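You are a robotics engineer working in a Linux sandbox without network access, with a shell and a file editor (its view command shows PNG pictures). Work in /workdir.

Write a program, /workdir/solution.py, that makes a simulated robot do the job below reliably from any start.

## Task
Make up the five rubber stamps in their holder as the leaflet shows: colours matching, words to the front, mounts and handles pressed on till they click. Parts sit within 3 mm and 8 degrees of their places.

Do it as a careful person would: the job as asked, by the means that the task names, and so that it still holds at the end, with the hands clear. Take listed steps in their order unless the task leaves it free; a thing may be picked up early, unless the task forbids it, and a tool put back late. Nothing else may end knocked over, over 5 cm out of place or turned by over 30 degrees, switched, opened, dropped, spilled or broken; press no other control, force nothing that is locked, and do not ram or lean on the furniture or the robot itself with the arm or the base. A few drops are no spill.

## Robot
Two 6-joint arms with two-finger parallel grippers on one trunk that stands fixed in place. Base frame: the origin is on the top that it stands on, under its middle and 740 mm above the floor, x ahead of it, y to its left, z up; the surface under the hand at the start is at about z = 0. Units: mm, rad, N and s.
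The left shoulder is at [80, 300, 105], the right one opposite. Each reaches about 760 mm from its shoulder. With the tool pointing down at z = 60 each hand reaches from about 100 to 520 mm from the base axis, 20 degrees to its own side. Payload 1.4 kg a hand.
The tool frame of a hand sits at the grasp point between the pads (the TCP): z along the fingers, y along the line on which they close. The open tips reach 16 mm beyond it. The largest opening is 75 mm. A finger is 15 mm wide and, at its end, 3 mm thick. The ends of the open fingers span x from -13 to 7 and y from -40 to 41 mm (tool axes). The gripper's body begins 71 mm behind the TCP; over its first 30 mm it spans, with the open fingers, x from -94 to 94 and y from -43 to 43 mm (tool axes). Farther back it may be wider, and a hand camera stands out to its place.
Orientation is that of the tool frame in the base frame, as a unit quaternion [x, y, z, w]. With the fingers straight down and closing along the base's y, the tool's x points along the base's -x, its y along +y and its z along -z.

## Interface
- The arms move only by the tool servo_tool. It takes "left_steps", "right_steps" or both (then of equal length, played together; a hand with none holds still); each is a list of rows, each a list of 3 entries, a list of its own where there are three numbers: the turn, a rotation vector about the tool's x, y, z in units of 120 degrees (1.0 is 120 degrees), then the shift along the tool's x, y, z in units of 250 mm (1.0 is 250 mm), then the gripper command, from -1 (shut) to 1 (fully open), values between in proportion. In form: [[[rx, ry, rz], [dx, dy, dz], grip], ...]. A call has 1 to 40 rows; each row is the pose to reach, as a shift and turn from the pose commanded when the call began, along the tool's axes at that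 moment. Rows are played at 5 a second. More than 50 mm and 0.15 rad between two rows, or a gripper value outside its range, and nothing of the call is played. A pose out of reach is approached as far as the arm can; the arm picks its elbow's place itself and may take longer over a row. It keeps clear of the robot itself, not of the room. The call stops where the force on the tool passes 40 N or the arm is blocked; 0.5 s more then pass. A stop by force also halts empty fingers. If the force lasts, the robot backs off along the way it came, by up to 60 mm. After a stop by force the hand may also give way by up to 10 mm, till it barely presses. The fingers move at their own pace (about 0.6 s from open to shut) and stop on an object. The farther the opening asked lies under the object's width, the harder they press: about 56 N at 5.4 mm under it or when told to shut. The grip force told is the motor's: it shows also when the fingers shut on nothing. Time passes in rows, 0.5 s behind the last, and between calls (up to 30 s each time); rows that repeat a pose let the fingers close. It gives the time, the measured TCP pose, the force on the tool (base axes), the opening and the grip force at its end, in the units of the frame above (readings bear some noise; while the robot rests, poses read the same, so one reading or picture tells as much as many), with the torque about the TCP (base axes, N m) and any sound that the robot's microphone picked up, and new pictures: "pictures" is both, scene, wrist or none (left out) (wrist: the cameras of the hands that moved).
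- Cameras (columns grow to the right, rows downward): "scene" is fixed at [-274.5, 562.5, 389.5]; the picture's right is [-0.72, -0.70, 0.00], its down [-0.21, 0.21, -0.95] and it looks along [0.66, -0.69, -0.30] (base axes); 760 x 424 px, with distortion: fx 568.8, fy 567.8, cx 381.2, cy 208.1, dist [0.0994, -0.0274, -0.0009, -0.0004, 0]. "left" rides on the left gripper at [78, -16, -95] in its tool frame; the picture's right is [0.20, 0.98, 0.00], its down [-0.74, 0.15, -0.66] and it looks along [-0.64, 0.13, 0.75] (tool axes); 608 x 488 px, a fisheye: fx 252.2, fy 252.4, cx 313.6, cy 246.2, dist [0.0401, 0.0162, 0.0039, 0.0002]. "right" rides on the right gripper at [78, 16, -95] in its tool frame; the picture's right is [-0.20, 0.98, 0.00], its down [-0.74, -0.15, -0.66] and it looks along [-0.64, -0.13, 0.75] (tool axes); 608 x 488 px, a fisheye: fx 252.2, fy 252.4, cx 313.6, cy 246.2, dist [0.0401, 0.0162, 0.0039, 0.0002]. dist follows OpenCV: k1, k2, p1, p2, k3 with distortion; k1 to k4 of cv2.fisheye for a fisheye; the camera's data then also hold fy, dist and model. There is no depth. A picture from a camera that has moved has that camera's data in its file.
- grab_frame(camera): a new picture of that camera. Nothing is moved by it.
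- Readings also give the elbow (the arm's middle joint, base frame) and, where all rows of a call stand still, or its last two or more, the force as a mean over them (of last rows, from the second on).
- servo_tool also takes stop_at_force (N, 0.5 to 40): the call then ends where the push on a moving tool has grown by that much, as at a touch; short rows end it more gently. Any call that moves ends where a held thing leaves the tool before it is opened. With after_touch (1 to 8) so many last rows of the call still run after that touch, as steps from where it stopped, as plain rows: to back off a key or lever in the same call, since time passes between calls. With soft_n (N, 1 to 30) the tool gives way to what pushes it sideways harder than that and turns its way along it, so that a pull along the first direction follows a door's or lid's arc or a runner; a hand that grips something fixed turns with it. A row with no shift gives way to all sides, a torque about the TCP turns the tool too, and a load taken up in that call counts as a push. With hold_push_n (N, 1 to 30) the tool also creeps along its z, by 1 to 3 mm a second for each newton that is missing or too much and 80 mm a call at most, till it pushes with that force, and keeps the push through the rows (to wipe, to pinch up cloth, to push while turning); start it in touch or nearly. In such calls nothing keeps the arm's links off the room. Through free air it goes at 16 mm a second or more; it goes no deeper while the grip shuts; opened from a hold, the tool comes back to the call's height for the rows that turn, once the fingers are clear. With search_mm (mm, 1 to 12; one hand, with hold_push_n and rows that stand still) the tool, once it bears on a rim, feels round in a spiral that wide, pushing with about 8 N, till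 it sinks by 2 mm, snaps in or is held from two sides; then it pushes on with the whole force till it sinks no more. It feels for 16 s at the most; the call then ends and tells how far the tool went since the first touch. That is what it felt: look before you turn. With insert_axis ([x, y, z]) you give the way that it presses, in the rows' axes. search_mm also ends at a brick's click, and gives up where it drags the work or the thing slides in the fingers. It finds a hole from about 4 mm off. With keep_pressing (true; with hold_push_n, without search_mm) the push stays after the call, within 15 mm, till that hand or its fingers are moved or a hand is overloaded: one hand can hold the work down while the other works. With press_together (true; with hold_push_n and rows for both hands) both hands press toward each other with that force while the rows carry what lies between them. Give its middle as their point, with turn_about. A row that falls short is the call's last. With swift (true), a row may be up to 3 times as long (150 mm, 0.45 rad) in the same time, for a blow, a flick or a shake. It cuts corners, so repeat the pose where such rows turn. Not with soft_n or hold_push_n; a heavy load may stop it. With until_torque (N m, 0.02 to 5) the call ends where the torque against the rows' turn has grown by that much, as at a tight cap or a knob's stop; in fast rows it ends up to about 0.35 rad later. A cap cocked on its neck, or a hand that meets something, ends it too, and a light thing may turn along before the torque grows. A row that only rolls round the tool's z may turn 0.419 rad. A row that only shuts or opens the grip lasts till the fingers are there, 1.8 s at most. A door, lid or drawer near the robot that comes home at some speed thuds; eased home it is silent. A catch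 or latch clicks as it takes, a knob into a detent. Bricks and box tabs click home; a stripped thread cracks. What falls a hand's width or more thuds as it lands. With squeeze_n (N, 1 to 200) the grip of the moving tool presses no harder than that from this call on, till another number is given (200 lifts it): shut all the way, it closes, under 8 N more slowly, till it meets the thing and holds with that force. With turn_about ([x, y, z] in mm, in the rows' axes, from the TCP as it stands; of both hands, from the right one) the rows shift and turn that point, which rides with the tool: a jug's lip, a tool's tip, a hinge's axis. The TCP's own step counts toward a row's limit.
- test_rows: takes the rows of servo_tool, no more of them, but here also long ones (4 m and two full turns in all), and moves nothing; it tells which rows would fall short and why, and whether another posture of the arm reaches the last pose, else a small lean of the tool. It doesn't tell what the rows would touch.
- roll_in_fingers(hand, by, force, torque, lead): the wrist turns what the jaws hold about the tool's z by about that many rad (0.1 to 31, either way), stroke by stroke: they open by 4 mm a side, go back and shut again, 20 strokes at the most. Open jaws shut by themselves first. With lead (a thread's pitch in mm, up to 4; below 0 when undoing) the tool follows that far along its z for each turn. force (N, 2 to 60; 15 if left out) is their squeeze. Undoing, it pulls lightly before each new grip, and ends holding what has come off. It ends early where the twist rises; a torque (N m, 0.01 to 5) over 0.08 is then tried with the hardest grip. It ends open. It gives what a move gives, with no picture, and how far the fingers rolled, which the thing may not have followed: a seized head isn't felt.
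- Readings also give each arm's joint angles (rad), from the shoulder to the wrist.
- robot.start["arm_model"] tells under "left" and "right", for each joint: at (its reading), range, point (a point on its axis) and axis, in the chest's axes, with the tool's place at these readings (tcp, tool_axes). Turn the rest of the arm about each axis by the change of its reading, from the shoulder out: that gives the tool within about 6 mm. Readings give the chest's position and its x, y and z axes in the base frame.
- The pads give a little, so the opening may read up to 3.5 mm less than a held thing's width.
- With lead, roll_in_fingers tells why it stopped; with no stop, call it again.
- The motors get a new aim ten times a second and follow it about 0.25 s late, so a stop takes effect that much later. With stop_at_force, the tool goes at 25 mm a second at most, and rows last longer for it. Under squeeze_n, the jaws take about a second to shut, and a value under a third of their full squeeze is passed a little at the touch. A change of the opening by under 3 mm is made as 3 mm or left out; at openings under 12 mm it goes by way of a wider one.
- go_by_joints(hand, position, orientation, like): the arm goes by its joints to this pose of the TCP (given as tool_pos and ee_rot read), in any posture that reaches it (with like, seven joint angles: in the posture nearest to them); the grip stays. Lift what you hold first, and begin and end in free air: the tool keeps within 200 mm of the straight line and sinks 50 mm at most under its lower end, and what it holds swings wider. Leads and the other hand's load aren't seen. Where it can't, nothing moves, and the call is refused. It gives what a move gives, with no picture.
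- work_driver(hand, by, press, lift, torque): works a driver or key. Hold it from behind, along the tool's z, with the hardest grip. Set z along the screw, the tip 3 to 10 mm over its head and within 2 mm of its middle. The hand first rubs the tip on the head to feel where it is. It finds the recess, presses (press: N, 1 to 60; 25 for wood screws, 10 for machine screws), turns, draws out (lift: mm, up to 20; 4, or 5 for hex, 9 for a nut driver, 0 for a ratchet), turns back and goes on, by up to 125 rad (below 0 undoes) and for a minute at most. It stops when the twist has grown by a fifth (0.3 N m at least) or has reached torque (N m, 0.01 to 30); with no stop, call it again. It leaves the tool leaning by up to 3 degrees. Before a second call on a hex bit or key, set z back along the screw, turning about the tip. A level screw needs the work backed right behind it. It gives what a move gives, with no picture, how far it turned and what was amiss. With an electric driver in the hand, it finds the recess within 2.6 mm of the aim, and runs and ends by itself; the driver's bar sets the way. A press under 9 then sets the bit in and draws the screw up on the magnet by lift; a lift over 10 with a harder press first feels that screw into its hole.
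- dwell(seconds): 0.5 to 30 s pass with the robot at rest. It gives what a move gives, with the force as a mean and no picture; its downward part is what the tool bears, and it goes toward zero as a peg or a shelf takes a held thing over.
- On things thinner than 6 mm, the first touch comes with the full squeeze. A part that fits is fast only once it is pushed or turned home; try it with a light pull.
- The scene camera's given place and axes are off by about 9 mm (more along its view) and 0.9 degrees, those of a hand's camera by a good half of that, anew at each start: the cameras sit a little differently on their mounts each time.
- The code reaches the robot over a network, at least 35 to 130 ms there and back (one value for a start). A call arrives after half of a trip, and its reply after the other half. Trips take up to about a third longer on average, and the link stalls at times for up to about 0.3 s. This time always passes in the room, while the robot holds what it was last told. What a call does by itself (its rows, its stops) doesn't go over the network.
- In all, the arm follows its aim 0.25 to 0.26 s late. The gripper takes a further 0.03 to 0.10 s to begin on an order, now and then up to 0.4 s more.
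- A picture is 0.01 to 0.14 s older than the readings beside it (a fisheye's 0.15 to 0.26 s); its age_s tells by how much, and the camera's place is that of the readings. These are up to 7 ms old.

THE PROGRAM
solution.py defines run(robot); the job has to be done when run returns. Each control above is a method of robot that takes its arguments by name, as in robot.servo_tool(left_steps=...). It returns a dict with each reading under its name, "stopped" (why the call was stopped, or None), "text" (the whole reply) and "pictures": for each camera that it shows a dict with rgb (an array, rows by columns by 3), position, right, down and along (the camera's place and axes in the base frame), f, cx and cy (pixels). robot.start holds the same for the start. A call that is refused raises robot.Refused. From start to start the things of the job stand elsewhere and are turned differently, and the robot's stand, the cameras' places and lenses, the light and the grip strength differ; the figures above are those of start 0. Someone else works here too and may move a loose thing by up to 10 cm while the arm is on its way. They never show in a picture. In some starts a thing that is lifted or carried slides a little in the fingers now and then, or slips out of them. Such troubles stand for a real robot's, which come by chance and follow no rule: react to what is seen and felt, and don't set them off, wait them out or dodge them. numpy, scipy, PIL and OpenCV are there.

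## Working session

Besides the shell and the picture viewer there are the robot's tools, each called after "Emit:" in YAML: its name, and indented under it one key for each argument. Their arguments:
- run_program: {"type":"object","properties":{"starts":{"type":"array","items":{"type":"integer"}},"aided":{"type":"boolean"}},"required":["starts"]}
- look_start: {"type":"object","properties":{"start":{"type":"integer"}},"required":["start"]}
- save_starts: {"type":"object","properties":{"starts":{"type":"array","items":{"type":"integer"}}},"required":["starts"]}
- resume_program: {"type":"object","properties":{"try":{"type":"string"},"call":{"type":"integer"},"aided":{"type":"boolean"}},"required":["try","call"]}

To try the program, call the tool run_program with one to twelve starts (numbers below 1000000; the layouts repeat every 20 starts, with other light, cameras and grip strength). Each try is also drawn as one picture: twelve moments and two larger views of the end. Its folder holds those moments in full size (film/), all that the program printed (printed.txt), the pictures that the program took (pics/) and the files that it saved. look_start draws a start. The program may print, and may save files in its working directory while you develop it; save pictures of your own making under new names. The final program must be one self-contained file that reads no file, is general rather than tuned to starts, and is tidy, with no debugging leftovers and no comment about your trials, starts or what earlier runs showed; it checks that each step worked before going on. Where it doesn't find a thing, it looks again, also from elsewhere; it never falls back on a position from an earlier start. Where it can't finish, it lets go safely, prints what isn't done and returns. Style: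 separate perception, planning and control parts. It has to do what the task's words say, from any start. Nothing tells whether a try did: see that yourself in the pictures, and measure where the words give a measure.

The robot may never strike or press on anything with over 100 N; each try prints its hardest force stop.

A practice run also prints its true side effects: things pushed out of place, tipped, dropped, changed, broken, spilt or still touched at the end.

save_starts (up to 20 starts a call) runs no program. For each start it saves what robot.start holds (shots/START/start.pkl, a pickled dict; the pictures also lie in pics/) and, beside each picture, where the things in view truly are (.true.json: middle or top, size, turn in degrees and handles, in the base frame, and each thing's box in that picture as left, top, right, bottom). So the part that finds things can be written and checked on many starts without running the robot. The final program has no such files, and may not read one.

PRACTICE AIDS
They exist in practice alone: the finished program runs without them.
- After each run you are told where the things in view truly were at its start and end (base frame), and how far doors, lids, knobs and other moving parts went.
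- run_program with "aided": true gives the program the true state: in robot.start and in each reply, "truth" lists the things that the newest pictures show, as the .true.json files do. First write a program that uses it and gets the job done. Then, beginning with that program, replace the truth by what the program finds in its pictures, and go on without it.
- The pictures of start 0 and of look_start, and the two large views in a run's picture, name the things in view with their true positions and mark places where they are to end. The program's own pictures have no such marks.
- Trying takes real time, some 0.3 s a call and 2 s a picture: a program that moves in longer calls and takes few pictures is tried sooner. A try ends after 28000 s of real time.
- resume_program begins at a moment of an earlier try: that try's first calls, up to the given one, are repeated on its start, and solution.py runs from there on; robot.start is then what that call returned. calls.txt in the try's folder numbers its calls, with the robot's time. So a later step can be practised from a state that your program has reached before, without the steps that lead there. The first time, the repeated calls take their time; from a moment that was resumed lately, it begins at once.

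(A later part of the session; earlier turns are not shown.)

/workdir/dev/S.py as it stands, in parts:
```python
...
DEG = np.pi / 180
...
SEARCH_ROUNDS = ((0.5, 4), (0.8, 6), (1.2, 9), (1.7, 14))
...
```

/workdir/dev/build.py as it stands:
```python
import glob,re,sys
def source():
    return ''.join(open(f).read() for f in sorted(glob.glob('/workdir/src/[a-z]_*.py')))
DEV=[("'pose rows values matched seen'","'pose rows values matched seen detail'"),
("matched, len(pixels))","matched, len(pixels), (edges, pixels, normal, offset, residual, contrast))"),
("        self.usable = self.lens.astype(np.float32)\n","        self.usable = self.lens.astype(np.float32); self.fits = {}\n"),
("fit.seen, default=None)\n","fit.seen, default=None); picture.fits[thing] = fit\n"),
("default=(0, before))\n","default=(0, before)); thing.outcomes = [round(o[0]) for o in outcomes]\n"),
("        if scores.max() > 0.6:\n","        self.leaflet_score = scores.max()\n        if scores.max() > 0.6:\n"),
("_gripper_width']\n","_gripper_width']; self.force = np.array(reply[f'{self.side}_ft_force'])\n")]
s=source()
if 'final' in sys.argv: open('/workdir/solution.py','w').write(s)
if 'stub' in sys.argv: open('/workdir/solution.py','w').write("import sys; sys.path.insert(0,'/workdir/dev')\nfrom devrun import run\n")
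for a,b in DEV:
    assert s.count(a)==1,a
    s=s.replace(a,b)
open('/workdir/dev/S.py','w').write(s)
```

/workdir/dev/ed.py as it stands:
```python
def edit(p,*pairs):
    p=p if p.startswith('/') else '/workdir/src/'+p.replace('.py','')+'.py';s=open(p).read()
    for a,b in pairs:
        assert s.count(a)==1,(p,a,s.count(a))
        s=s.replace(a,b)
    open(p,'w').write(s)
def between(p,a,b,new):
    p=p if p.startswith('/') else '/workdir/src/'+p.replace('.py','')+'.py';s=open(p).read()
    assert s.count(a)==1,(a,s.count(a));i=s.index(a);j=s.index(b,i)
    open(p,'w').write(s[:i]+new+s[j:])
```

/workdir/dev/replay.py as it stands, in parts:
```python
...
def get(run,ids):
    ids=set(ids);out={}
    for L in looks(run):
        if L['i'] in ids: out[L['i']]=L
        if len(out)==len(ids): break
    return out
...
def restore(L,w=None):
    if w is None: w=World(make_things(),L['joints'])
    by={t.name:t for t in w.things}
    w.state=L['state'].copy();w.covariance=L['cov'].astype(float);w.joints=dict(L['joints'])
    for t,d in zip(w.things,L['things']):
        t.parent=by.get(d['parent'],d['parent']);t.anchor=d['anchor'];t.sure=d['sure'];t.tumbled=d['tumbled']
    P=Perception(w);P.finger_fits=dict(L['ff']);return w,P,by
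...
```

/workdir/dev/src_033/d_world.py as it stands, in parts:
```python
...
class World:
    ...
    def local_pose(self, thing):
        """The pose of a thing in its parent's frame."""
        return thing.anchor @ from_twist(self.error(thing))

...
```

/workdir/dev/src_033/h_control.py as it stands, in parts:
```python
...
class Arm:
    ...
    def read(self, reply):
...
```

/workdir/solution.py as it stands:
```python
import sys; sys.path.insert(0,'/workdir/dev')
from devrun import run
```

```bash
cd /workdir && grep -B62 "SETBACK red handle it does not go in" runs/027_start86/log.txt | cut -c1-140 | sed -e 's/ H:.*//' | tail -52 | head -36; echo; grep -B42 "SETBACK green handle it does not go in" runs/027_start89/log.txt | cut -c1-140 | sed -e 's/ H:.*//' | head -36
```

```text
  look 141 l check_hold<check_hold hr:32/40
    before  after  inhand [-0.5  0.1  1.1 -0.3 -0.3  0. ] w 25.1
  let_go None [ 158.4 -114.3    7.7] clicks 0
== red handle call 838 t 1436 real 1080
  look 142 l pick
  grip left [ 111. -113.   22.] lean 37 w 26.6 hold [-7.5  0.  51.5] room 0.47
  down 2.8>2.8 1.6>1.5 0.6>0.5
  look 143 l grip hr:27/34
  gripped 25.1 inhand [ 0.3 -0.   0.6  0.   0.1  0. ]
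  look 144 l check_hold<check_hold hr:14/14
    before [-16.7  -2.3  42.9   0.4  -0.   -0. ] after [-18.4  -1.6  41.5   0.3  -0.1   0.4] inhand [-0.5  0.1  1.2  0.  -0.3  0.1] w 25.1
  look 145 l check_hold<check_hold hr:14/14
    before [-0.2 -0.4 10.7 -0.2  0.1  0. ] after [ 0.5 -0.6 10.1 -0.3  0.3 -0.3] inhand [-0.5  0.1  1.4  0.  -0.3  0.1] w 25.1
      868 [ 0.4  0.3  6.3  0.   0.  -0.1] F [ 1.6 -0.7  1. ] 
      869 [ 1.   0.5  6.   0.4 -0.5 -0.2] F [ 1.6 -1.2  2.2] 
  look 146 l has_entered
    entered False
  look 147 l check_hold<check_hold hr:13/13
    before [-1.1  0.1 15.9  0.3  0.2 -0. ] after [-1.2  0.  15.3  0.1  0.4 -0.1] inhand [-0.6  0.2  1.6 -0.1 -0.2  0.1] w 25.1
      876 [ 1.1  1.3 11.9  0.7 -1.  -0.1] F [-1.9  1.3  1.9] 
      877 [ 1.8 -0.4  6.8 -0.  -0.7 -0.2] F [ 0.7 -0.8  0.9] 
      878 [ 3.2 -0.1  6.2  0.5 -1.1 -0.3] F [ 1.8 -1.5  2.2] 
  look 148 l has_entered
    entered False
  look 149 l check_hold<check_hold hr:12/13
    before [-1.2  0.3 10.  -0.2  0.3 -0.2] after [-1.2  0.6  9.2 -0.3  0.5 -0.5] inhand [-0.6  0.2  1.8 -0.1 -0.2  0.1] w 25.1
      885 [-1.   2.2 10.1  0.8  0.1  0.1] F [ 1.2 -0.8  2. ] 
      886 [ 0.1  0.2 10.3  0.8 -0.1 -0.3] F [ 0.5 -0.4  0.3] 
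      887 [ 0.6 -1.4  9.8  0.8 -0.1  0. ] F [ 1.5 -0.6  1.1] 
      888 [-1.1  0.6  9.9  0.9  0.2  0.2] F [ 0.8 -1.1  1.7] 
      889 [-0.4 -0.4 10.2  0.7 -0.1 -0. ] F [ 1.4 -1.2  1.2] 
      890 [ 1.1 -0.2 10.   0.7 -0.2  0.2] F [-0.9  1.2  0.5] 
      891 [ 0.6  1.  11.2  1.  -0.2  0.2] F [-1.1 -0.1  0.2] 
      892 [-0.2 -0.9  9.9  0.6 -0.1  0.2] F [-1.6  0.7 -0.6] 
      893 [-1.1 -1.3  9.9  0.7 -0.1  0.2] F [-0.9  2.   0.3] 
  look 150 l check_hold<check_hold hr:13/13

  look 172 r grip hg:48/64
  gripped 25.2 inhand [-2.2  0.2 -0.7  0.1  0.1  0. ]
  look 173 r check_hold<check_hold hg:27/29
    before  after  inhand [-2.1  0.8 -1.8  1.  -0.2  0. ] w 25.2
  let_go None [ 200.6 -248.5    9.1] clicks 0
== green handle call 1152 t 2056 real 1340
  look 174 r pick
  grip right [ 174. -205.   25.] lean 30 w 26.6 hold [-9.3 -0.  53.6] room 0.46
  down 2.8>2.9 0.9>0.8 0.6>0.6
  look 175 r grip hg:44/53
  gripped 25.2 inhand [ 0.6  0.1 -1.1  0.  -0.3 -0.1]
  look 176 r check_hold<check_hold hg:32/39
    before [-19.8   0.7  36.8   0.2   0.4   0.3] after [-19.3   0.6  37.4  -0.3   0.5   0.2] inhand [ 0.9 -0.4 -0.3 -0.6 -0.2 -0. ] w 25.2
  look 177 r check_hold<check_hold hg:34/42
    before [ 0.4  1.3 12.3  0.4 -0.1  0.2] after [ 0.3  1.8 12.5  0.7 -0.   0.1] inhand [ 0.9 -0.3 -0.3 -0.4 -0.2 -0.1] w 25.2
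      1180 [ 0.8 -2.3  9.7 -0.6 -0.2 -0.1] F [-0.8 -2.   4.6] 
      1181 [ 1.6  0.8  9.6 -0.3 -0.7 -0.1] F [-0.3 -0.8  4.1] 
      1182 [-0.6 -0.9  9.7 -0.7 -0.5 -0.1] F [-0.2 -0.8  4.6] 
      1183 [ 0.3  0.9  9.6 -0.5 -0.5 -0.2] F [-0.7 -1.2  4.5] 
  look 178 r check_hold<check_hold hg:36/39
    before [ 0.8 -1.  14.4 -0.   0.2  0. ] after [ 0.  -1.7 13.9 -0.3  0.7 -0.1] inhand [ 0.7 -0.5 -0.4 -0.6  0.4 -0.1] w 25.2
      1188 [ 2.3  0.4  9.3 -0.1 -0.8 -0.4] F [-0.5  0.6  5.2] 
      1189 [ 1.5 -0.7  9.  -0.3 -0.8 -0. ] F [-1.   0.1  4.8] 
      1190 [ 0.4  0.1  8.7 -0.2 -0.7  0.1] F [ 0.3 -0.7  4.6] 
      1191 [ 0.7  0.1  7.9 -0.  -0.8  0.1] F [ 0.2 -1.2  4. ] 
      1192 [-0.6  0.8  7.3 -0.3 -0.6 -0.1] F [ 0.3 -0.3  3.9] 
      1193 [-0.8 -0.4  6.7 -0.2 -0.6 -0.1] F [-0.2 -1.4  3.5] 
      1194 [ 2.3 -0.5  5.3 -0.2 -1.6 -0. ] F [0.2 0.3 3.7] 
  look 179 r has_entered
    entered False
  look 180 r check_hold<check_hold hg:26/39
    before [-0.4 -1.2 13.2 -0.5 -0.1  0.1] after [-6.6 -2.9 14.  -1.9  6.6  0.2] inhand [-5.4 -1.4  0.7 -1.9  7.1 -0. ] w 25.2
      1201 [ 1.8  0.8  7.3 -0.1 -0.4  0.3] F [-1.2 -0.9  1.1] 
      1202 [ 4.5  0.7  6.2  0.2 -1.2 -0.1] F [-0.5 -0.3  3.5] 
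  look 181 r has_entered
    entered False
```

```bash
cd /workdir/dev && python - <<'E'
from ed import edit
edit('i_job',("""        for number, (doubt, tries) in enumerate(SEARCH_ROUNDS):
""","""        # A handle that is held from the side may swing in the fingers under many touches, so it gets fewer.
        is_shaky = part.kind == 'handle' and self.world.local_pose(part)[2, 2] > -np.cos(32 * DEG)
        for number, (doubt, tries) in enumerate(SEARCH_ROUNDS[:2] if is_shaky else SEARCH_ROUNDS):
"""))
E
OMP_NUM_THREADS=1 python - <<'E'
from replay import *
for run,ids in (('033_start114',[101,96,116]),('033_start120',[100,101,102,103,104])):
    for i,L in get(run,ids).items():
        w,P,by=restore(L);t=by[L['part']]
        print(run,i,L['tag'],t.name,t.parent if isinstance(t.parent,str) else None,round(w.local_pose(t)[2,2],2))
E
cd .. && python dev/build.py final && python -c "
import ast;s=open('solution.py').read();ast.parse(s);print(len(s.splitlines()),max(map(len,s.splitlines())))" && head -40 solution.py && grep -n "open(\|pickle\|truth\|print(" solution.py; cp solution.py dev/solution_v034.py
```

```text
033_start114 96 has_entered blue handle right -1.0
033_start114 101 check_hold<check_hold red handle right -0.72
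033_start114 116 grip green handle None 1.0
033_start120 100 has_entered red handle right -0.8
033_start120 101 finish_part red handle None 1.0
033_start120 102 pick green handle None 1.0
033_start120 103 grip green handle None 1.0
033_start120 104 check_hold<check_hold green handle right -0.99
2626 130
"""Make up five rubber stamps in their holder: all dies, then all mounts, then all handles.

Perception  fits models of the things to the wrist pictures; one Kalman filter keeps the poses
            of the things together with the errors of both arms and their cameras.
Planning    chooses grasps, places to set a part down on the way, and clear paths.
Control     moves the arms, picks parts up, seats them and checks every step.

Lengths are in mm, angles in rad, forces in N. A pose is a 4 x 4 matrix, a twist is a shift
followed by a rotation vector. The x axis of a part runs along its word, its front is -y.
"""
import re
from collections import Counter, deque, namedtuple
from contextlib import suppress
from copy import copy
from functools import lru_cache, partial
from itertools import cycle, permutations, product

import cv2
import numpy as np
from scipy.sparse.csgraph import dijkstra
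from scipy.spatial import Delaunay
from scipy.spatial.distance import cdist
from scipy.spatial.transform import Rotation

# ======================================================================================
# Geometry
# ======================================================================================

DEG = np.pi / 180
X, Y, Z = np.eye(3)
inv = np.linalg.inv
norm = np.linalg.norm


def unit(vectors):
    return vectors / (norm(vectors, axis=-1, keepdims=True) + 1e-12)


def skew(v):
    return np.array([[0, -v[2], v[1]], [v[2], 0, -v[0]], [-v[1], v[0], 0]])
2588:                print(f'{part.name}: {setback}')
2622:        print('Not done: ' + ', '.join(part.name for part in missing) if missing else 'All five stamps are made up.')
```

Emit:
run_program:
  starts: [129,130,131,132,133,134,135,136]

```text
start 129: the program ran to its end; ended at 1505 s after 851 calls; force stops 0; side effects: none; picture: runs/034_start129/film.png
truly, at the start (base frame, mm): stamp holder middle [298.0, -261.0, 10.0], turned -87.0 degrees; blue stamp die middle [86.0, -102.0, 8.0], turned -18.0 degrees; red stamp die middle [358.0, -30.0, 8.0], turned 66.0 degrees; green stamp die middle [447.0, 75.0, 8.0], turned -31.0 degrees; yellow stamp die middle [434.0, 197.0, 8.0], turned 46.0 degrees; white stamp die middle [246.0, 51.0, 8.0], turned -95.0 degrees; received stamp mount middle [489.0, -530.0, 9.0], turned -92.0 degrees; blue stamp handle middle [400.0, -327.0, 35.0], turned -90.0 degrees; urgent stamp mount middle [439.0, -608.0, 9.0], turned -135.0 degrees; red stamp handle middle [401.0, -141.0, 35.0], turned -90.0 degrees; copy stamp mount middle [281.0, -482.0, 9.0], turned -135.0 degrees; green stamp handle middle [399.0, -389.0, 35.0], turned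 -90.0 degrees; paid stamp mount middle [423.0, -473.0, 9.0], turned 117.0 degrees; yellow stamp handle middle [400.0, -203.0, 35.0], turned -90.0 degrees; void stamp mount middle [328.0, -608.0, 9.0], turned -76.0 degrees; white stamp handle middle [400.0, -265.0, 35.0], turned -90.0 degrees
truly, at the end (base frame, mm): stamp holder middle [298.0, -261.0, 10.0], turned -87.0 degrees; blue stamp die middle [290.0, -134.0, 24.0], turned -87.0 degrees; red stamp die middle [295.0, -208.0, 24.0], turned -87.0 degrees; green stamp die middle [298.0, -277.0, 24.0], turned -87.0 degrees; yellow stamp die middle [303.0, -340.0, 24.0], turned -87.0 degrees; white stamp die middle [305.0, -399.0, 24.0], turned -87.0 degrees; received stamp mount middle [290.0, -134.0, 35.0], turned -86.0 degrees; blue stamp handle middle [290.0, -134.0, 63.0], turned 4.0 degrees; urgent stamp mount middle [295.0, -208.0, 35.0], turned -86.0 degrees; red stamp handle middle [295.0, -208.0, 63.0], turned -71.0 degrees; copy stamp mount middle [298.0, -277.0, 35.0], turned -87.0 degrees; green stamp handle middle [298.0, -277.0, 63.0], turned -27.0 degrees; paid stamp mount middle [303.0, -340.0, 35.0], turned -87.0 degrees; yellow stamp handle middle [303.0, -340.0, 63.0], turned -117.0 degrees; void stamp mount middle [305.0, -399.0, 35.0], turned -86.0 degrees; white stamp handle middle [305.0, -399.0, 63.0], turned -176.0 degrees
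white die: it has moved
blue mount: it does not go in
All five stamps are made up.

start 130: the program ran to its end; ended at 1367 s after 826 calls; force stops 0; side effects: none; picture: runs/034_start130/film.png
truly, at the start (base frame, mm): stamp holder middle [269.0, -163.0, 10.0], turned -110.0 degrees; blue stamp die middle [498.0, 296.0, 8.0], turned -83.0 degrees; red stamp die middle [405.0, 75.0, 8.0], turned 97.0 degrees; green stamp die middle [454.0, 144.0, 8.0], turned 68.0 degrees; yellow stamp die middle [574.0, 213.0, 8.0], turned 89.0 degrees; white stamp die middle [300.0, 75.0, 8.0], turned 89.0 degrees; received stamp mount middle [456.0, -433.0, 9.0], turned -54.0 degrees; blue stamp handle middle [409.0, -188.0, 35.0], turned -92.0 degrees; urgent stamp mount middle [405.0, -517.0, 9.0], turned 129.0 degrees; red stamp handle middle [415.0, -3.0, 35.0], turned -92.0 degrees; copy stamp mount middle [377.0, -379.0, 9.0], turned -95.0 degrees; green stamp handle middle [406.0, -250.0, 35.0], turned -92.0 degrees; paid stamp mount middle [469.0, -357.0, 9.0], turned -98.0 degrees; yellow stamp handle middle [413.0, -64.0, 35.0], turned -92.0 degrees; void stamp mount middle [268.0, -428.0, 9.0], turned 56.0 degrees; white stamp handle middle [411.0, -126.0, 35.0], turned -92.0 degrees
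truly, at the end (base frame, mm): stamp holder middle [269.0, -163.0, 10.0], turned -110.0 degrees; blue stamp die middle [312.0, -44.0, 24.0], turned -110.0 degrees; red stamp die middle [287.0, -113.0, 24.0], turned -110.0 degrees; green stamp die middle [264.0, -178.0, 24.0], turned -110.0 degrees; yellow stamp die middle [242.0, -238.0, 24.0], turned -110.0 degrees; white stamp die middle [222.0, -293.0, 24.0], turned -110.0 degrees; received stamp mount middle [312.0, -44.0, 35.0], turned -110.0 degrees; blue stamp handle middle [312.0, -44.0, 63.0], turned -155.0 degrees; urgent stamp mount middle [287.0, -113.0, 35.0], turned -110.0 degrees; red stamp handle middle [287.0, -113.0, 63.0], turned 130.0 degrees; copy stamp mount middle [264.0, -178.0, 35.0], turned -110.0 degrees; green stamp handle middle [264.0, -178.0, 63.0], turned -51.0 degrees; paid stamp mount middle [242.0, -238.0, 35.0], turned -110.0 degrees; yellow stamp handle middle [242.0, -238.0, 63.0], turned -124.0 degrees; void stamp mount middle [222.0, -293.0, 35.0], turned -110.0 degrees; white stamp handle middle [222.0, -293.0, 63.0], turned -80.0 degrees
All five stamps are made up.

start 131: the program ran to its end; ended at 1250 s after 764 calls; force stops 0; side effects: none; picture: runs/034_start131/film.png
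truly, at the start (base frame, mm): stamp holder middle [247.0, -220.0, 10.0], turned -90.0 degrees; blue stamp die middle [325.0, 70.0, 8.0], turned -23.0 degrees; red stamp die middle [435.0, -243.0, 8.0], turned 98.0 degrees; green stamp die middle [352.0, 196.0, 8.0], turned 67.0 degrees; yellow stamp die middle [506.0, 209.0, 8.0], turned -151.0 degrees; white stamp die middle [210.0, 173.0, 8.0], turned 151.0 degrees; received stamp mount middle [408.0, -359.0, 9.0], turned -26.0 degrees; blue stamp handle middle [352.0, -198.0, 35.0], turned -90.0 degrees; urgent stamp mount middle [485.0, -535.0, 9.0], turned 105.0 degrees; red stamp handle middle [352.0, -12.0, 35.0], turned -90.0 degrees; copy stamp mount middle [166.0, -317.0, 9.0], turned -71.0 degrees; green stamp handle middle [352.0, -260.0, 35.0], turned -90.0 degrees; paid stamp mount middle [370.0, -431.0, 9.0], turned -87.0 degrees; yellow stamp handle middle [352.0, -74.0, 35.0], turned -90.0 degrees; white stamp handle middle [352.0, -136.0, 35.0], turned -90.0 degrees; handle block middle [352.0, -136.0, 8.0], turned -90.0 degrees
truly, at the end (base frame, mm): stamp holder middle [247.0, -220.0, 10.0], turned -90.0 degrees; blue stamp die middle [248.0, -93.0, 24.0], turned -90.0 degrees; red stamp die middle [247.0, -167.0, 24.0], turned -90.0 degrees; green stamp die middle [247.0, -235.0, 24.0], turned -90.0 degrees; yellow stamp die middle [247.0, -299.0, 24.0], turned -90.0 degrees; white stamp die middle [247.0, -358.0, 24.0], turned -90.0 degrees; received stamp mount middle [248.0, -93.0, 35.0], turned -90.0 degrees; blue stamp handle middle [248.0, -93.0, 63.0], turned -136.0 degrees; urgent stamp mount middle [247.0, -167.0, 35.0], turned -91.0 degrees; red stamp handle middle [247.0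, -167.0, 63.0], turned 179.0 degrees; copy stamp mount middle [247.0, -235.0, 35.0], turned -90.0 degrees; green stamp handle middle [247.0, -235.0, 63.0], turned 30.0 degrees; paid stamp mount middle [247.0, -299.0, 35.0], turned -90.0 degrees; yellow stamp handle middle [247.0, -299.0, 63.0], turned -30.0 degrees; void stamp mount middle [247.0, -358.0, 35.0], turned -90.0 degrees; white stamp handle middle [247.0, -358.0, 63.0], turned -166.0 degrees
green die: the fingers did not close on it as they should
All five stamps are made up.

start 132: the program ran to its end; ended at 7698 s after 4319 calls; force stops 5, the hardest at 40 N; side effects: none; picture: runs/034_start132/film.png
truly, at the start (base frame, mm): stamp holder middle [281.0, -100.0, 10.0], turned -45.0 degrees; blue stamp die middle [-78.0, 144.0, 8.0], turned -12.0 degrees; red stamp die middle [154.0, 111.0, 8.0], turned -117.0 degrees; green stamp die middle [38.0, 94.0, 8.0], turned 41.0 degrees; yellow stamp die middle [87.0, -105.0, 8.0], turned -54.0 degrees; white stamp die middle [100.0, 148.0, 8.0], turned -103.0 degrees; received stamp mount middle [552.0, -301.0, 9.0], turned 50.0 degrees; blue stamp handle middle [412.0, -43.0, 35.0], turned -40.0 degrees; urgent stamp mount middle [652.0, -286.0, 9.0], turned -14.0 degrees; red stamp handle middle [269.0, 75.0, 35.0], turned -40.0 degrees; copy stamp mount middle [325.0, -305.0, 9.0], turned -14.0 degrees; green stamp handle middle [460.0, -83.0, 35.0], turned -40.0 degrees; paid stamp mount middle [480.0, -217.0, 9.0], turned -37.0 degrees; yellow stamp handle middle [317.0, 36.0, 35.0], turned -40.0 degrees; void stamp mount middle [546.0, -387.0, 9.0], turned -22.0 degrees; white stamp handle middle [365.0, -4.0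, 35.0], turned -40.0 degrees
truly, at the end (base frame, mm): stamp holder middle [281.0, -99.0, 10.0], turned -45.0 degrees; blue stamp die middle [192.0, -10.0, 24.0], turned -45.0 degrees; red stamp die middle [285.0, -57.0, 29.0], turned -2.0 degrees; green stamp die middle [293.0, -110.0, 24.0], turned -45.0 degrees; yellow stamp die middle [341.0, -150.0, 27.0], turned -45.0 degrees; white stamp die middle [319.0, -178.0, 29.0], turned 135.0 degrees; received stamp mount middle [192.0, -10.0, 35.0], turned -45.0 degrees; blue stamp handle middle [192.0, -10.0, 63.0], turned 45.0 degrees; urgent stamp mount middle [652.0, -286.0, 9.0], turned -14.0 degrees; red stamp handle middle [269.0, 75.0, 35.0], turned -40.0 degrees; copy stamp mount middle [293.0, -110.0, 35.0], turned -45.0 degrees; green stamp handle middle [293.0, -110.0, 63.0], turned -30.0 degrees; paid stamp mount middle [208.0, -199.0, 9.0], turned -1.0 degrees; yellow stamp handle middle [317.0, 36.0, 35.0], turned -40.0 degrees; void stamp mount middle [546.0, -387.0, 9.0], turned -22.0 degrees; white stamp handle middle [364.0, -4.0, 35.0], turned -40.0 degrees
red die: the fingers did not get round it
red die: the fingers did not get round it
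red die: the fingers did not get round it
red die: it is not where it was seen
green die: the fingers did not get round it
green die: the fingers did not get round it
white die: the fingers did not get round it
white die: the fingers did not get round it
white die: it is not where it was seen
white die: the fingers did not get round it
red die: it is not where it was seen
red die: it is not where it was seen
red die: it is not where it was seen
red die: it is not where it was seen
white die: the fingers did not get round it
white die: it is not where it was seen
white die: it is not where it was seen
white die: it is not where it was seen
blue die: the arm met something on its way
blue die: the arm met something on its way
blue die: the holder is not where it was
red die: no hand can take it
red die: no hand can take it
red die: no hand can take it
red die: no hand can take it
yellow die: the arm does not get there
white die: no hand can take it
white die: it is not where it was seen
white die: it is not where it was seen
white die: the fingers did not get round it
green mount: the holder is not where it was
yellow mount: it does not go in
yellow mount: it does not go in
yellow mount: it does not go in
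yellow mount: it does not go in
red die: no hand can take it
red die: no hand can take it
red die: no hand can take it
red die: no hand can take it
white die: the fingers did not get round it
white die: no hand can take it
white die: no hand can take it
white die: no hand can take it
yellow mount: it does not go in
yellow mount: it does not go in
yellow mount: it does not go in
yellow mount: it does not go in
Not done: red die, white die, red mount, yellow mount, white mount, red handle, yellow handle, white handle

start 133: the program ran to its end; ended at 1286 s after 765 calls; force stops 0; side effects: none; picture: runs/034_start133/film.png
truly, at the start (base frame, mm): stamp holder middle [258.0, -131.0, 10.0], turned -44.0 degrees; blue stamp die middle [133.0, 122.0, 8.0], turned -81.0 degrees; red stamp die middle [150.0, 221.0, 8.0], turned 19.0 degrees; green stamp die middle [263.0, 70.0, 8.0], turned -17.0 degrees; yellow stamp die middle [14.0, -161.0, 8.0], turned -60.0 degrees; white stamp die middle [-85.0, 164.0, 8.0], turned -13.0 degrees; received stamp mount middle [487.0, -192.0, 9.0], turned -28.0 degrees; blue stamp handle middle [360.0, -124.0, 35.0], turned -45.0 degrees; urgent stamp mount middle [580.0, -292.0, 9.0], turned -37.0 degrees; red stamp handle middle [228.0, 8.0, 35.0], turned -45.0 degrees; copy stamp mount middle [282.0, -294.0, 9.0], turned -41.0 degrees; green stamp handle middle [404.0, -168.0, 35.0], turned -45.0 degrees; paid stamp mount middle [517.0, -319.0, 9.0], turned 138.0 degrees; yellow stamp handle middle [272.0, -36.0, 35.0], turned -45.0 degrees; void stamp mount middle [450.0, -470.0, 9.0], turned 24.0 degrees; white stamp handle middle [316.0, -80.0, 35.0], turned -45.0 degrees
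truly, at the end (base frame, mm): stamp holder middle [258.0, -131.0, 10.0], turned -44.0 degrees; blue stamp die middle [168.0, -42.0, 24.0], turned -44.0 degrees; red stamp die middle [221.0, -93.0, 24.0], turned -44.0 degrees; green stamp die middle [269.0, -142.0, 24.0], turned -45.0 degrees; yellow stamp die middle [315.0, -187.0, 24.0], turned -44.0 degrees; white stamp die middle [357.0, -228.0, 24.0], turned -45.0 degrees; received stamp mount middle [168.0, -42.0, 35.0], turned -46.0 degrees; blue stamp handle middle [168.0, -42.0, 63.0], turned -46.0 degrees; urgent stamp mount middle [221.0, -93.0, 35.0], turned -44.0 degrees; red stamp handle middle [221.0, -93.0, 63.0], turned 76.0 degrees; copy stamp mount middle [269.0, -142.0, 35.0], turned -45.0 degrees; green stamp handle middle [269.0, -142.0, 63.0], turned -15.0 degrees; paid stamp mount middle [315.0, -187.0, 35.0], turned -45.0 degrees; yellow stamp handle middle [315.0, -187.0, 63.0], turned 45.0 degrees; void stamp mount middle [357.0, -228.0, 35.0], turned -45.0 degrees; white stamp handle middle [357.0, -228.0, 63.0], turned -90.0 degrees
yellow die: there is no clear path
yellow die: there is no clear path
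yellow die: there is no clear path
All five stamps are made up.

start 134: the program ran to its end; ended at 1579 s after 858 calls; force stops 0; side effects: none; picture: runs/034_start134/film.png
truly, at the start (base frame, mm): stamp holder middle [324.0, -185.0, 10.0], turned -89.0 degrees; blue stamp die middle [348.0, 87.0, 8.0], turned 28.0 degrees; red stamp die middle [399.0, 166.0, 8.0], turned -102.0 degrees; green stamp die middle [480.0, -308.0, 8.0], turned -65.0 degrees; yellow stamp die middle [254.0, 191.0, 8.0], turned -119.0 degrees; white stamp die middle [241.0, -217.0, 8.0], turned 15.0 degrees; received stamp mount middle [533.0, -472.0, 9.0], turned -114.0 degrees; blue stamp handle middle [407.0, -304.0, 35.0], turned -92.0 degrees; urgent stamp mount middle [422.0, -627.0, 9.0], turned -72.0 degrees; red stamp handle middle [461.0, -10.0, 11.0], turned 101.0 degrees; copy stamp mount middle [225.0, -471.0, 9.0], turned -114.0 degrees; green stamp handle middle [406.0, -366.0, 35.0], turned -92.0 degrees; paid stamp mount middle [369.0, -461.0, 9.0], turned -66.0 degrees; yellow stamp handle middle [411.0, -180.0, 35.0], turned -92.0 degrees; void stamp mount middle [440.0, -468.0, 9.0], turned -89.0 degrees; white stamp handle middle [409.0, -242.0, 35.0], turned -92.0 degrees
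truly, at the end (base frame, mm): stamp holder middle [324.0, -185.0, 10.0], turned -89.0 degrees; blue stamp die middle [322.0, -59.0, 24.0], turned -89.0 degrees; red stamp die middle [323.0, -133.0, 24.0], turned -89.0 degrees; green stamp die middle [325.0, -200.0, 24.0], turned -89.0 degrees; yellow stamp die middle [325.0, -264.0, 24.0], turned -89.0 degrees; white stamp die middle [327.0, -323.0, 24.0], turned -89.0 degrees; received stamp mount middle [322.0, -59.0, 35.0], turned -90.0 degrees; blue stamp handle middle [322.0, -59.0, 63.0], turned 30.0 degrees; urgent stamp mount middle [323.0, -133.0, 35.0], turned -89.0 degrees; red stamp handle middle [323.0, -133.0, 63.0], turned 159.0 degrees; copy stamp mount middle [325.0, -200.0, 35.0], turned -89.0 degrees; green stamp handle middle [325.0, -200.0, 63.0], turned -59.0 degrees; paid stamp mount middle [325.0, -264.0, 35.0], turned -89.0 degrees; yellow stamp handle middle [325.0, -264.0, 63.0], turned 106.0 degrees; void stamp mount middle [327.0, -323.0, 35.0], turned -88.0 degrees; white stamp handle middle [327.0, -323.0, 63.0], turned -73.0 degrees
blue mount: it does not go in
All five stamps are made up.

start 135: the program ran to its end; ended at 1958 s after 1185 calls; force stops 0; side effects: none; picture: runs/034_start135/film.png
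truly, at the start (base frame, mm): stamp holder middle [330.0, -201.0, 10.0], turned -41.0 degrees; blue stamp die middle [192.0, 194.0, 8.0], turned 19.0 degrees; red stamp die middle [479.0, -92.0, 8.0], turned -41.0 degrees; green stamp die middle [101.0, 19.0, 8.0], turned 28.0 degrees; yellow stamp die middle [205.0, -240.0, 8.0], turned 148.0 degrees; white stamp die middle [129.0, 241.0, 8.0], turned -115.0 degrees; received stamp mount middle [621.0, -168.0, 9.0], turned -19.0 degrees; blue stamp handle middle [418.0, -123.0, 35.0], turned -41.0 degrees; urgent stamp mount middle [690.0, -279.0, 9.0], turned -60.0 degrees; red stamp handle middle [279.0, 0.0, 35.0], turned -41.0 degrees; copy stamp mount middle [473.0, -380.0, 9.0], turned 180.0 degrees; green stamp handle middle [465.0, -164.0, 35.0], turned -41.0 degrees; paid stamp mount middle [590.0, -299.0, 9.0], turned 86.0 degrees; yellow stamp handle middle [325.0, -41.0, 35.0], turned -41.0 degrees; void stamp mount middle [530.0, -437.0, 9.0], turned -78.0 degrees; white stamp handle middle [372.0, -82.0, 35.0], turned -41.0 degrees
truly, at the end (base frame, mm): stamp holder middle [330.0, -201.0, 10.0], turned -41.0 degrees; blue stamp die middle [235.0, -117.0, 24.0], turned -41.0 degrees; red stamp die middle [292.0, -166.0, 24.0], turned -41.0 degrees; green stamp die middle [343.0, -212.0, 24.0], turned -41.0 degrees; yellow stamp die middle [390.0, -254.0, 24.0], turned -41.0 degrees; white stamp die middle [129.0, 241.0, 8.0], turned -115.0 degrees; received stamp mount middle [235.0, -117.0, 35.0], turned -42.0 degrees; blue stamp handle middle [235.0, -117.0, 63.0], turned -58.0 degrees; urgent stamp mount middle [292.0, -166.0, 35.0], turned -41.0 degrees; red stamp handle middle [292.0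, -166.0, 63.0], turned -11.0 degrees; copy stamp mount middle [343.0, -212.0, 35.0], turned -42.0 degrees; green stamp handle middle [343.0, -212.0, 63.0], turned -27.0 degrees; paid stamp mount middle [390.0, -254.0, 35.0], turned -41.0 degrees; yellow stamp handle middle [390.0, -254.0, 63.0], turned -116.0 degrees; void stamp mount middle [530.0, -437.0, 9.0], turned -78.0 degrees; white stamp handle middle [371.0, -82.0, 35.0], turned -41.0 degrees
blue die: it does not go in
white die: no hand can take it
white die: no hand can take it
white die: no hand can take it
white die: the arm met something on its way
white die: the arm met something on its way
white die: the arm met something on its way
white die: the fingers did not get round it
white die: no hand can take it
white die: no hand can take it
white die: no hand can take it
white die: no hand can take it
white die: the arm met something on its way
white die: the arm met something on its way
white die: the arm met something on its way
white die: the arm met something on its way
white die: the arm met something on its way
Not done: white die, white mount, white handle, blue handle

start 136: the program ran to its end; ended at 1196 s after 750 calls; force stops 0; side effects: none; picture: runs/034_start136/film.png
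truly, at the start (base frame, mm): stamp holder middle [317.0, -217.0, 10.0], turned -40.0 degrees; blue stamp die middle [106.0, 66.0, 8.0], turned 35.0 degrees; red stamp die middle [335.0, -6.0, 8.0], turned -58.0 degrees; green stamp die middle [311.0, 201.0, 8.0], turned -91.0 degrees; yellow stamp die middle [213.0, -235.0, 8.0], turned 131.0 degrees; white stamp die middle [160.0, -26.0, 8.0], turned 87.0 degrees; received stamp mount middle [587.0, -396.0, 9.0], turned -78.0 degrees; blue stamp handle middle [431.0, -194.0, 35.0], turned -45.0 degrees; urgent stamp mount middle [703.0, -310.0, 9.0], turned 130.0 degrees; red stamp handle middle [299.0, -63.0, 35.0], turned -45.0 degrees; copy stamp mount middle [450.0, -420.0, 9.0], turned -3.0 degrees; green stamp handle middle [474.0, -238.0, 35.0], turned -45.0 degrees; paid stamp mount middle [569.0, -280.0, 9.0], turned -115.0 degrees; yellow stamp handle middle [343.0, -107.0, 35.0], turned -45.0 degrees; void stamp mount middle [448.0, -513.0, 9.0], turned -152.0 degrees; white stamp handle middle [387.0, -151.0, 35.0], turned -45.0 degrees
truly, at the end (base frame, mm): stamp holder middle [317.0, -217.0, 10.0], turned -40.0 degrees; blue stamp die middle [220.0, -136.0, 24.0], turned -40.0 degrees; red stamp die middle [277.0, -183.0, 24.0], turned -40.0 degrees; green stamp die middle [330.0, -227.0, 24.0], turned -40.0 degrees; yellow stamp die middle [379.0, -267.0, 24.0], turned -40.0 degrees; white stamp die middle [424.0, -305.0, 24.0], turned -40.0 degrees; received stamp mount middle [220.0, -136.0, 35.0], turned -39.0 degrees; blue stamp handle middle [220.0, -136.0, 63.0], turned -144.0 degrees; urgent stamp mount middle [277.0, -183.0, 35.0], turned -39.0 degrees; red stamp handle middle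 [277.0, -183.0, 63.0], turned -174.0 degrees; copy stamp mount middle [330.0, -227.0, 35.0], turned -39.0 degrees; green stamp handle middle [330.0, -227.0, 63.0], turned -100.0 degrees; paid stamp mount middle [379.0, -267.0, 35.0], turned -39.0 degrees; yellow stamp handle middle [379.0, -267.0, 63.0], turned -54.0 degrees; void stamp mount middle [424.0, -305.0, 35.0], turned -39.0 degrees; white stamp handle middle [424.0, -305.0, 63.0], turned 35.0 degrees
All five stamps are made up.
```

```bash
cd /workdir; ls runs/034_start135 | head; ls runs/034_start135/pics | wc -l; head -5 runs/034_start135/calls.txt | cut -c1-250; grep -n -i "stop\|refus" runs/034_start135/calls.txt | head -20 | cut -c1-250; sed -n 1,134p src/h_control.py
```

```text
calls.txt
film
film.png
pics
printed.txt
solution.py
458
1 1.6 s servo_tool
2 3.3 s servo_tool
3 5.1 s servo_tool
4 6.1 s servo_tool
5 7.2 s dwell
# ======================================================================================
# Control: one arm
# ======================================================================================

ROW_TURN, ROW_SHIFT, MAX_ROWS = 120 * DEG, 250.0, 40
JOINT_SLACK = np.array([0.6, 1.0, 0.9, 0.7, 0.5, 0.6]) * DEG


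class Setback(Exception):
    """A step did not work out; it may be tried again in another way."""


class NotFound(Setback):
    """A thing was looked for everywhere in vain."""


def read_pose(reply, side):
    return make_pose(Rotation.from_quat(reply[f'{side}_ee_rot']).as_matrix(), reply[f'{side}_tool_pos'])


def line_between(start, end, step, angle=0.1):
    way = to_twist(inv(start) @ end)
    count = int(max(norm(way[:3]) / step, norm(way[3:]) / angle)) + 1
    return start @ from_twist(way * np.linspace(0, 1, count + 1)[1:, None])


class Arm:
    """Moves one arm to true poses, as far as the world knows the arm's errors."""

    def __init__(self, robot, side, world):
        self.robot, self.side, self.world = robot, side, world
        self.opening, self.least_width, self.clicks = MAX_OPENING, None, 0
        self.trail = deque(maxlen=4)
        self.read(robot.start)
        self.aim = self.reading

    def read(self, reply):
        self.reading = read_pose(reply, self.side)
        self.joints = inverse(self.side, self.reading)
        self.width = reply[f'{self.side}_gripper_width']
        if reply.get('stopped'):
            self.aim = self.reading
        self.clicks += bool(re.search(r'heard:.*(snap|click)', reply['text']))
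        self.world.set_joints(self.side, self.joints)
        if self.least_width is not None and self.width < self.least_width:
            raise Setback('it slipped out of the fingers')

    def pose(self):
        return self.world.pose(self.side)

    def play(self, poses, bearing_on=False):
        """Run through poses, given as they are to read. Returns whether the call was stopped.

        What the arm falls short by is made up in the next move, unless it may be `bearing_on` something.
        """
        poses = [*line_between(self.aim, poses[0], 45, 0.14), *poses[1:]]
        if len(poses) > MAX_ROWS:
            return self.play(poses[:MAX_ROWS], True) or self.play(poses[MAX_ROWS:], bearing_on)
        grip = 2 * self.opening / MAX_OPENING - 1
        rows = [[(twist[3:] / ROW_TURN).tolist(), (twist[:3] / ROW_SHIFT).tolist(), float(grip)]
                for twist in to_twist(inv(self.aim) @ np.array(poses))]
        try:
            reply = self.robot.servo_tool(**{f'{self.side}_steps': rows})
        except self.robot.Refused as refusal:
            raise Setback(f'a move was refused: {refusal}') from None
        short = re.search(r'out of reach.*?row (\d+)', reply['text'])
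        self.aim = poses[-1] if bearing_on and not short else read_pose(reply, self.side)
        self.read(reply)
        if short:
            self.world.barred[self.side].append(inverse(self.side, poses[int(short[1]) - 1]))
            raise Setback('the arm does not get there')
        return bool(reply['stopped'])

    def swing(self, joints):
        """Go to these readings with all joints turning evenly."""
        while True:
            steps = np.linspace(self.joints, joints, 60)
            poses = forward(self.side, steps)
            change = to_twist(inv(poses[:-1]) @ poses[1:])
            count = int(59 * max(norm(change[:, :3], axis=1).max() / 36, norm(change[:, 3:], axis=1).max() / 0.12)) + 2
            if self.play(forward(self.side, np.linspace(self.joints, joints, count + 1)[1:26])):
                raise Setback('the arm met something on its way')
            if count <= 25:
                return

    def glide(self, pose, step=15.0):
        """Go straight to a true pose."""
        joints = self.world.joints_for(self.side, pose)
        if joint_room(joints) < 0.005:
            raise Setback('a pose is out of reach')
        poses = line_between(self.aim, forward(self.side, joints), step)
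        self.play([*poses, poses[-1]])

    def descend(self, pose, start, end, bearing_on=False):
        """Come straight down between two heights over a true pose.

        Every joint backs off first, so that friction and play always leave it on the same side.
        """
        heights = np.r_[start + 5, np.arange(start, end, -1.5), end, end]
        high, *path = self.world.joints_for(self.side, moved(pose, Z * heights[:, None]))
        if joint_room(np.array([high, *path])).min() < 0.005:
            raise Setback('a pose is out of reach')
        back = (high - path[0]) * (0, 1, 1, 1, 0, 0)
        back = np.where(back > 0, 1, -1) * np.maximum(np.abs(back), JOINT_SLACK)
        poses = forward(self.side, np.r_[path[0] + back * np.c_[[1, 1, 2 / 3, 1 / 3]], path])
        clear = moved(self.aim, Z * max(poses[0, 2, 3] - self.aim[2, 3], 0))
        self.play([*line_between(self.aim, clear, 6), *line_between(clear, poses[0], 15), *poses[1:]], bearing_on)

    def lower(self, depth):
        """Go on down without turning back."""
        poses = line_between(self.aim, moved(self.aim, -Z * depth), 1.0)
        self.play([*poses, poses[-1]], bearing_on=True)

    def come_down_to(self, pose, start):
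        """Come straight down to a true pose, anew if the arm sags too far; returns how far above it the tool ends."""
        margin = 3.5
        for _ in range(3):
            self.descend(pose, start + 2, start - 2)
            self.descend(pose, start + 2, margin, bearing_on=True)
            for steps in range(4):
                self.rest()
                height = self.pose()[2, 3] - pose[2, 3]
                if height < 0.7 or steps == 3:
                    break
                self.lower(min(0.7 * height, 5))
            if height > -1:
                break
            margin -= height
        return height

    def set_opening(self, opening):
        self.opening = min(opening, MAX_OPENING)
        self.play([self.aim] * 2, bearing_on=True)
```

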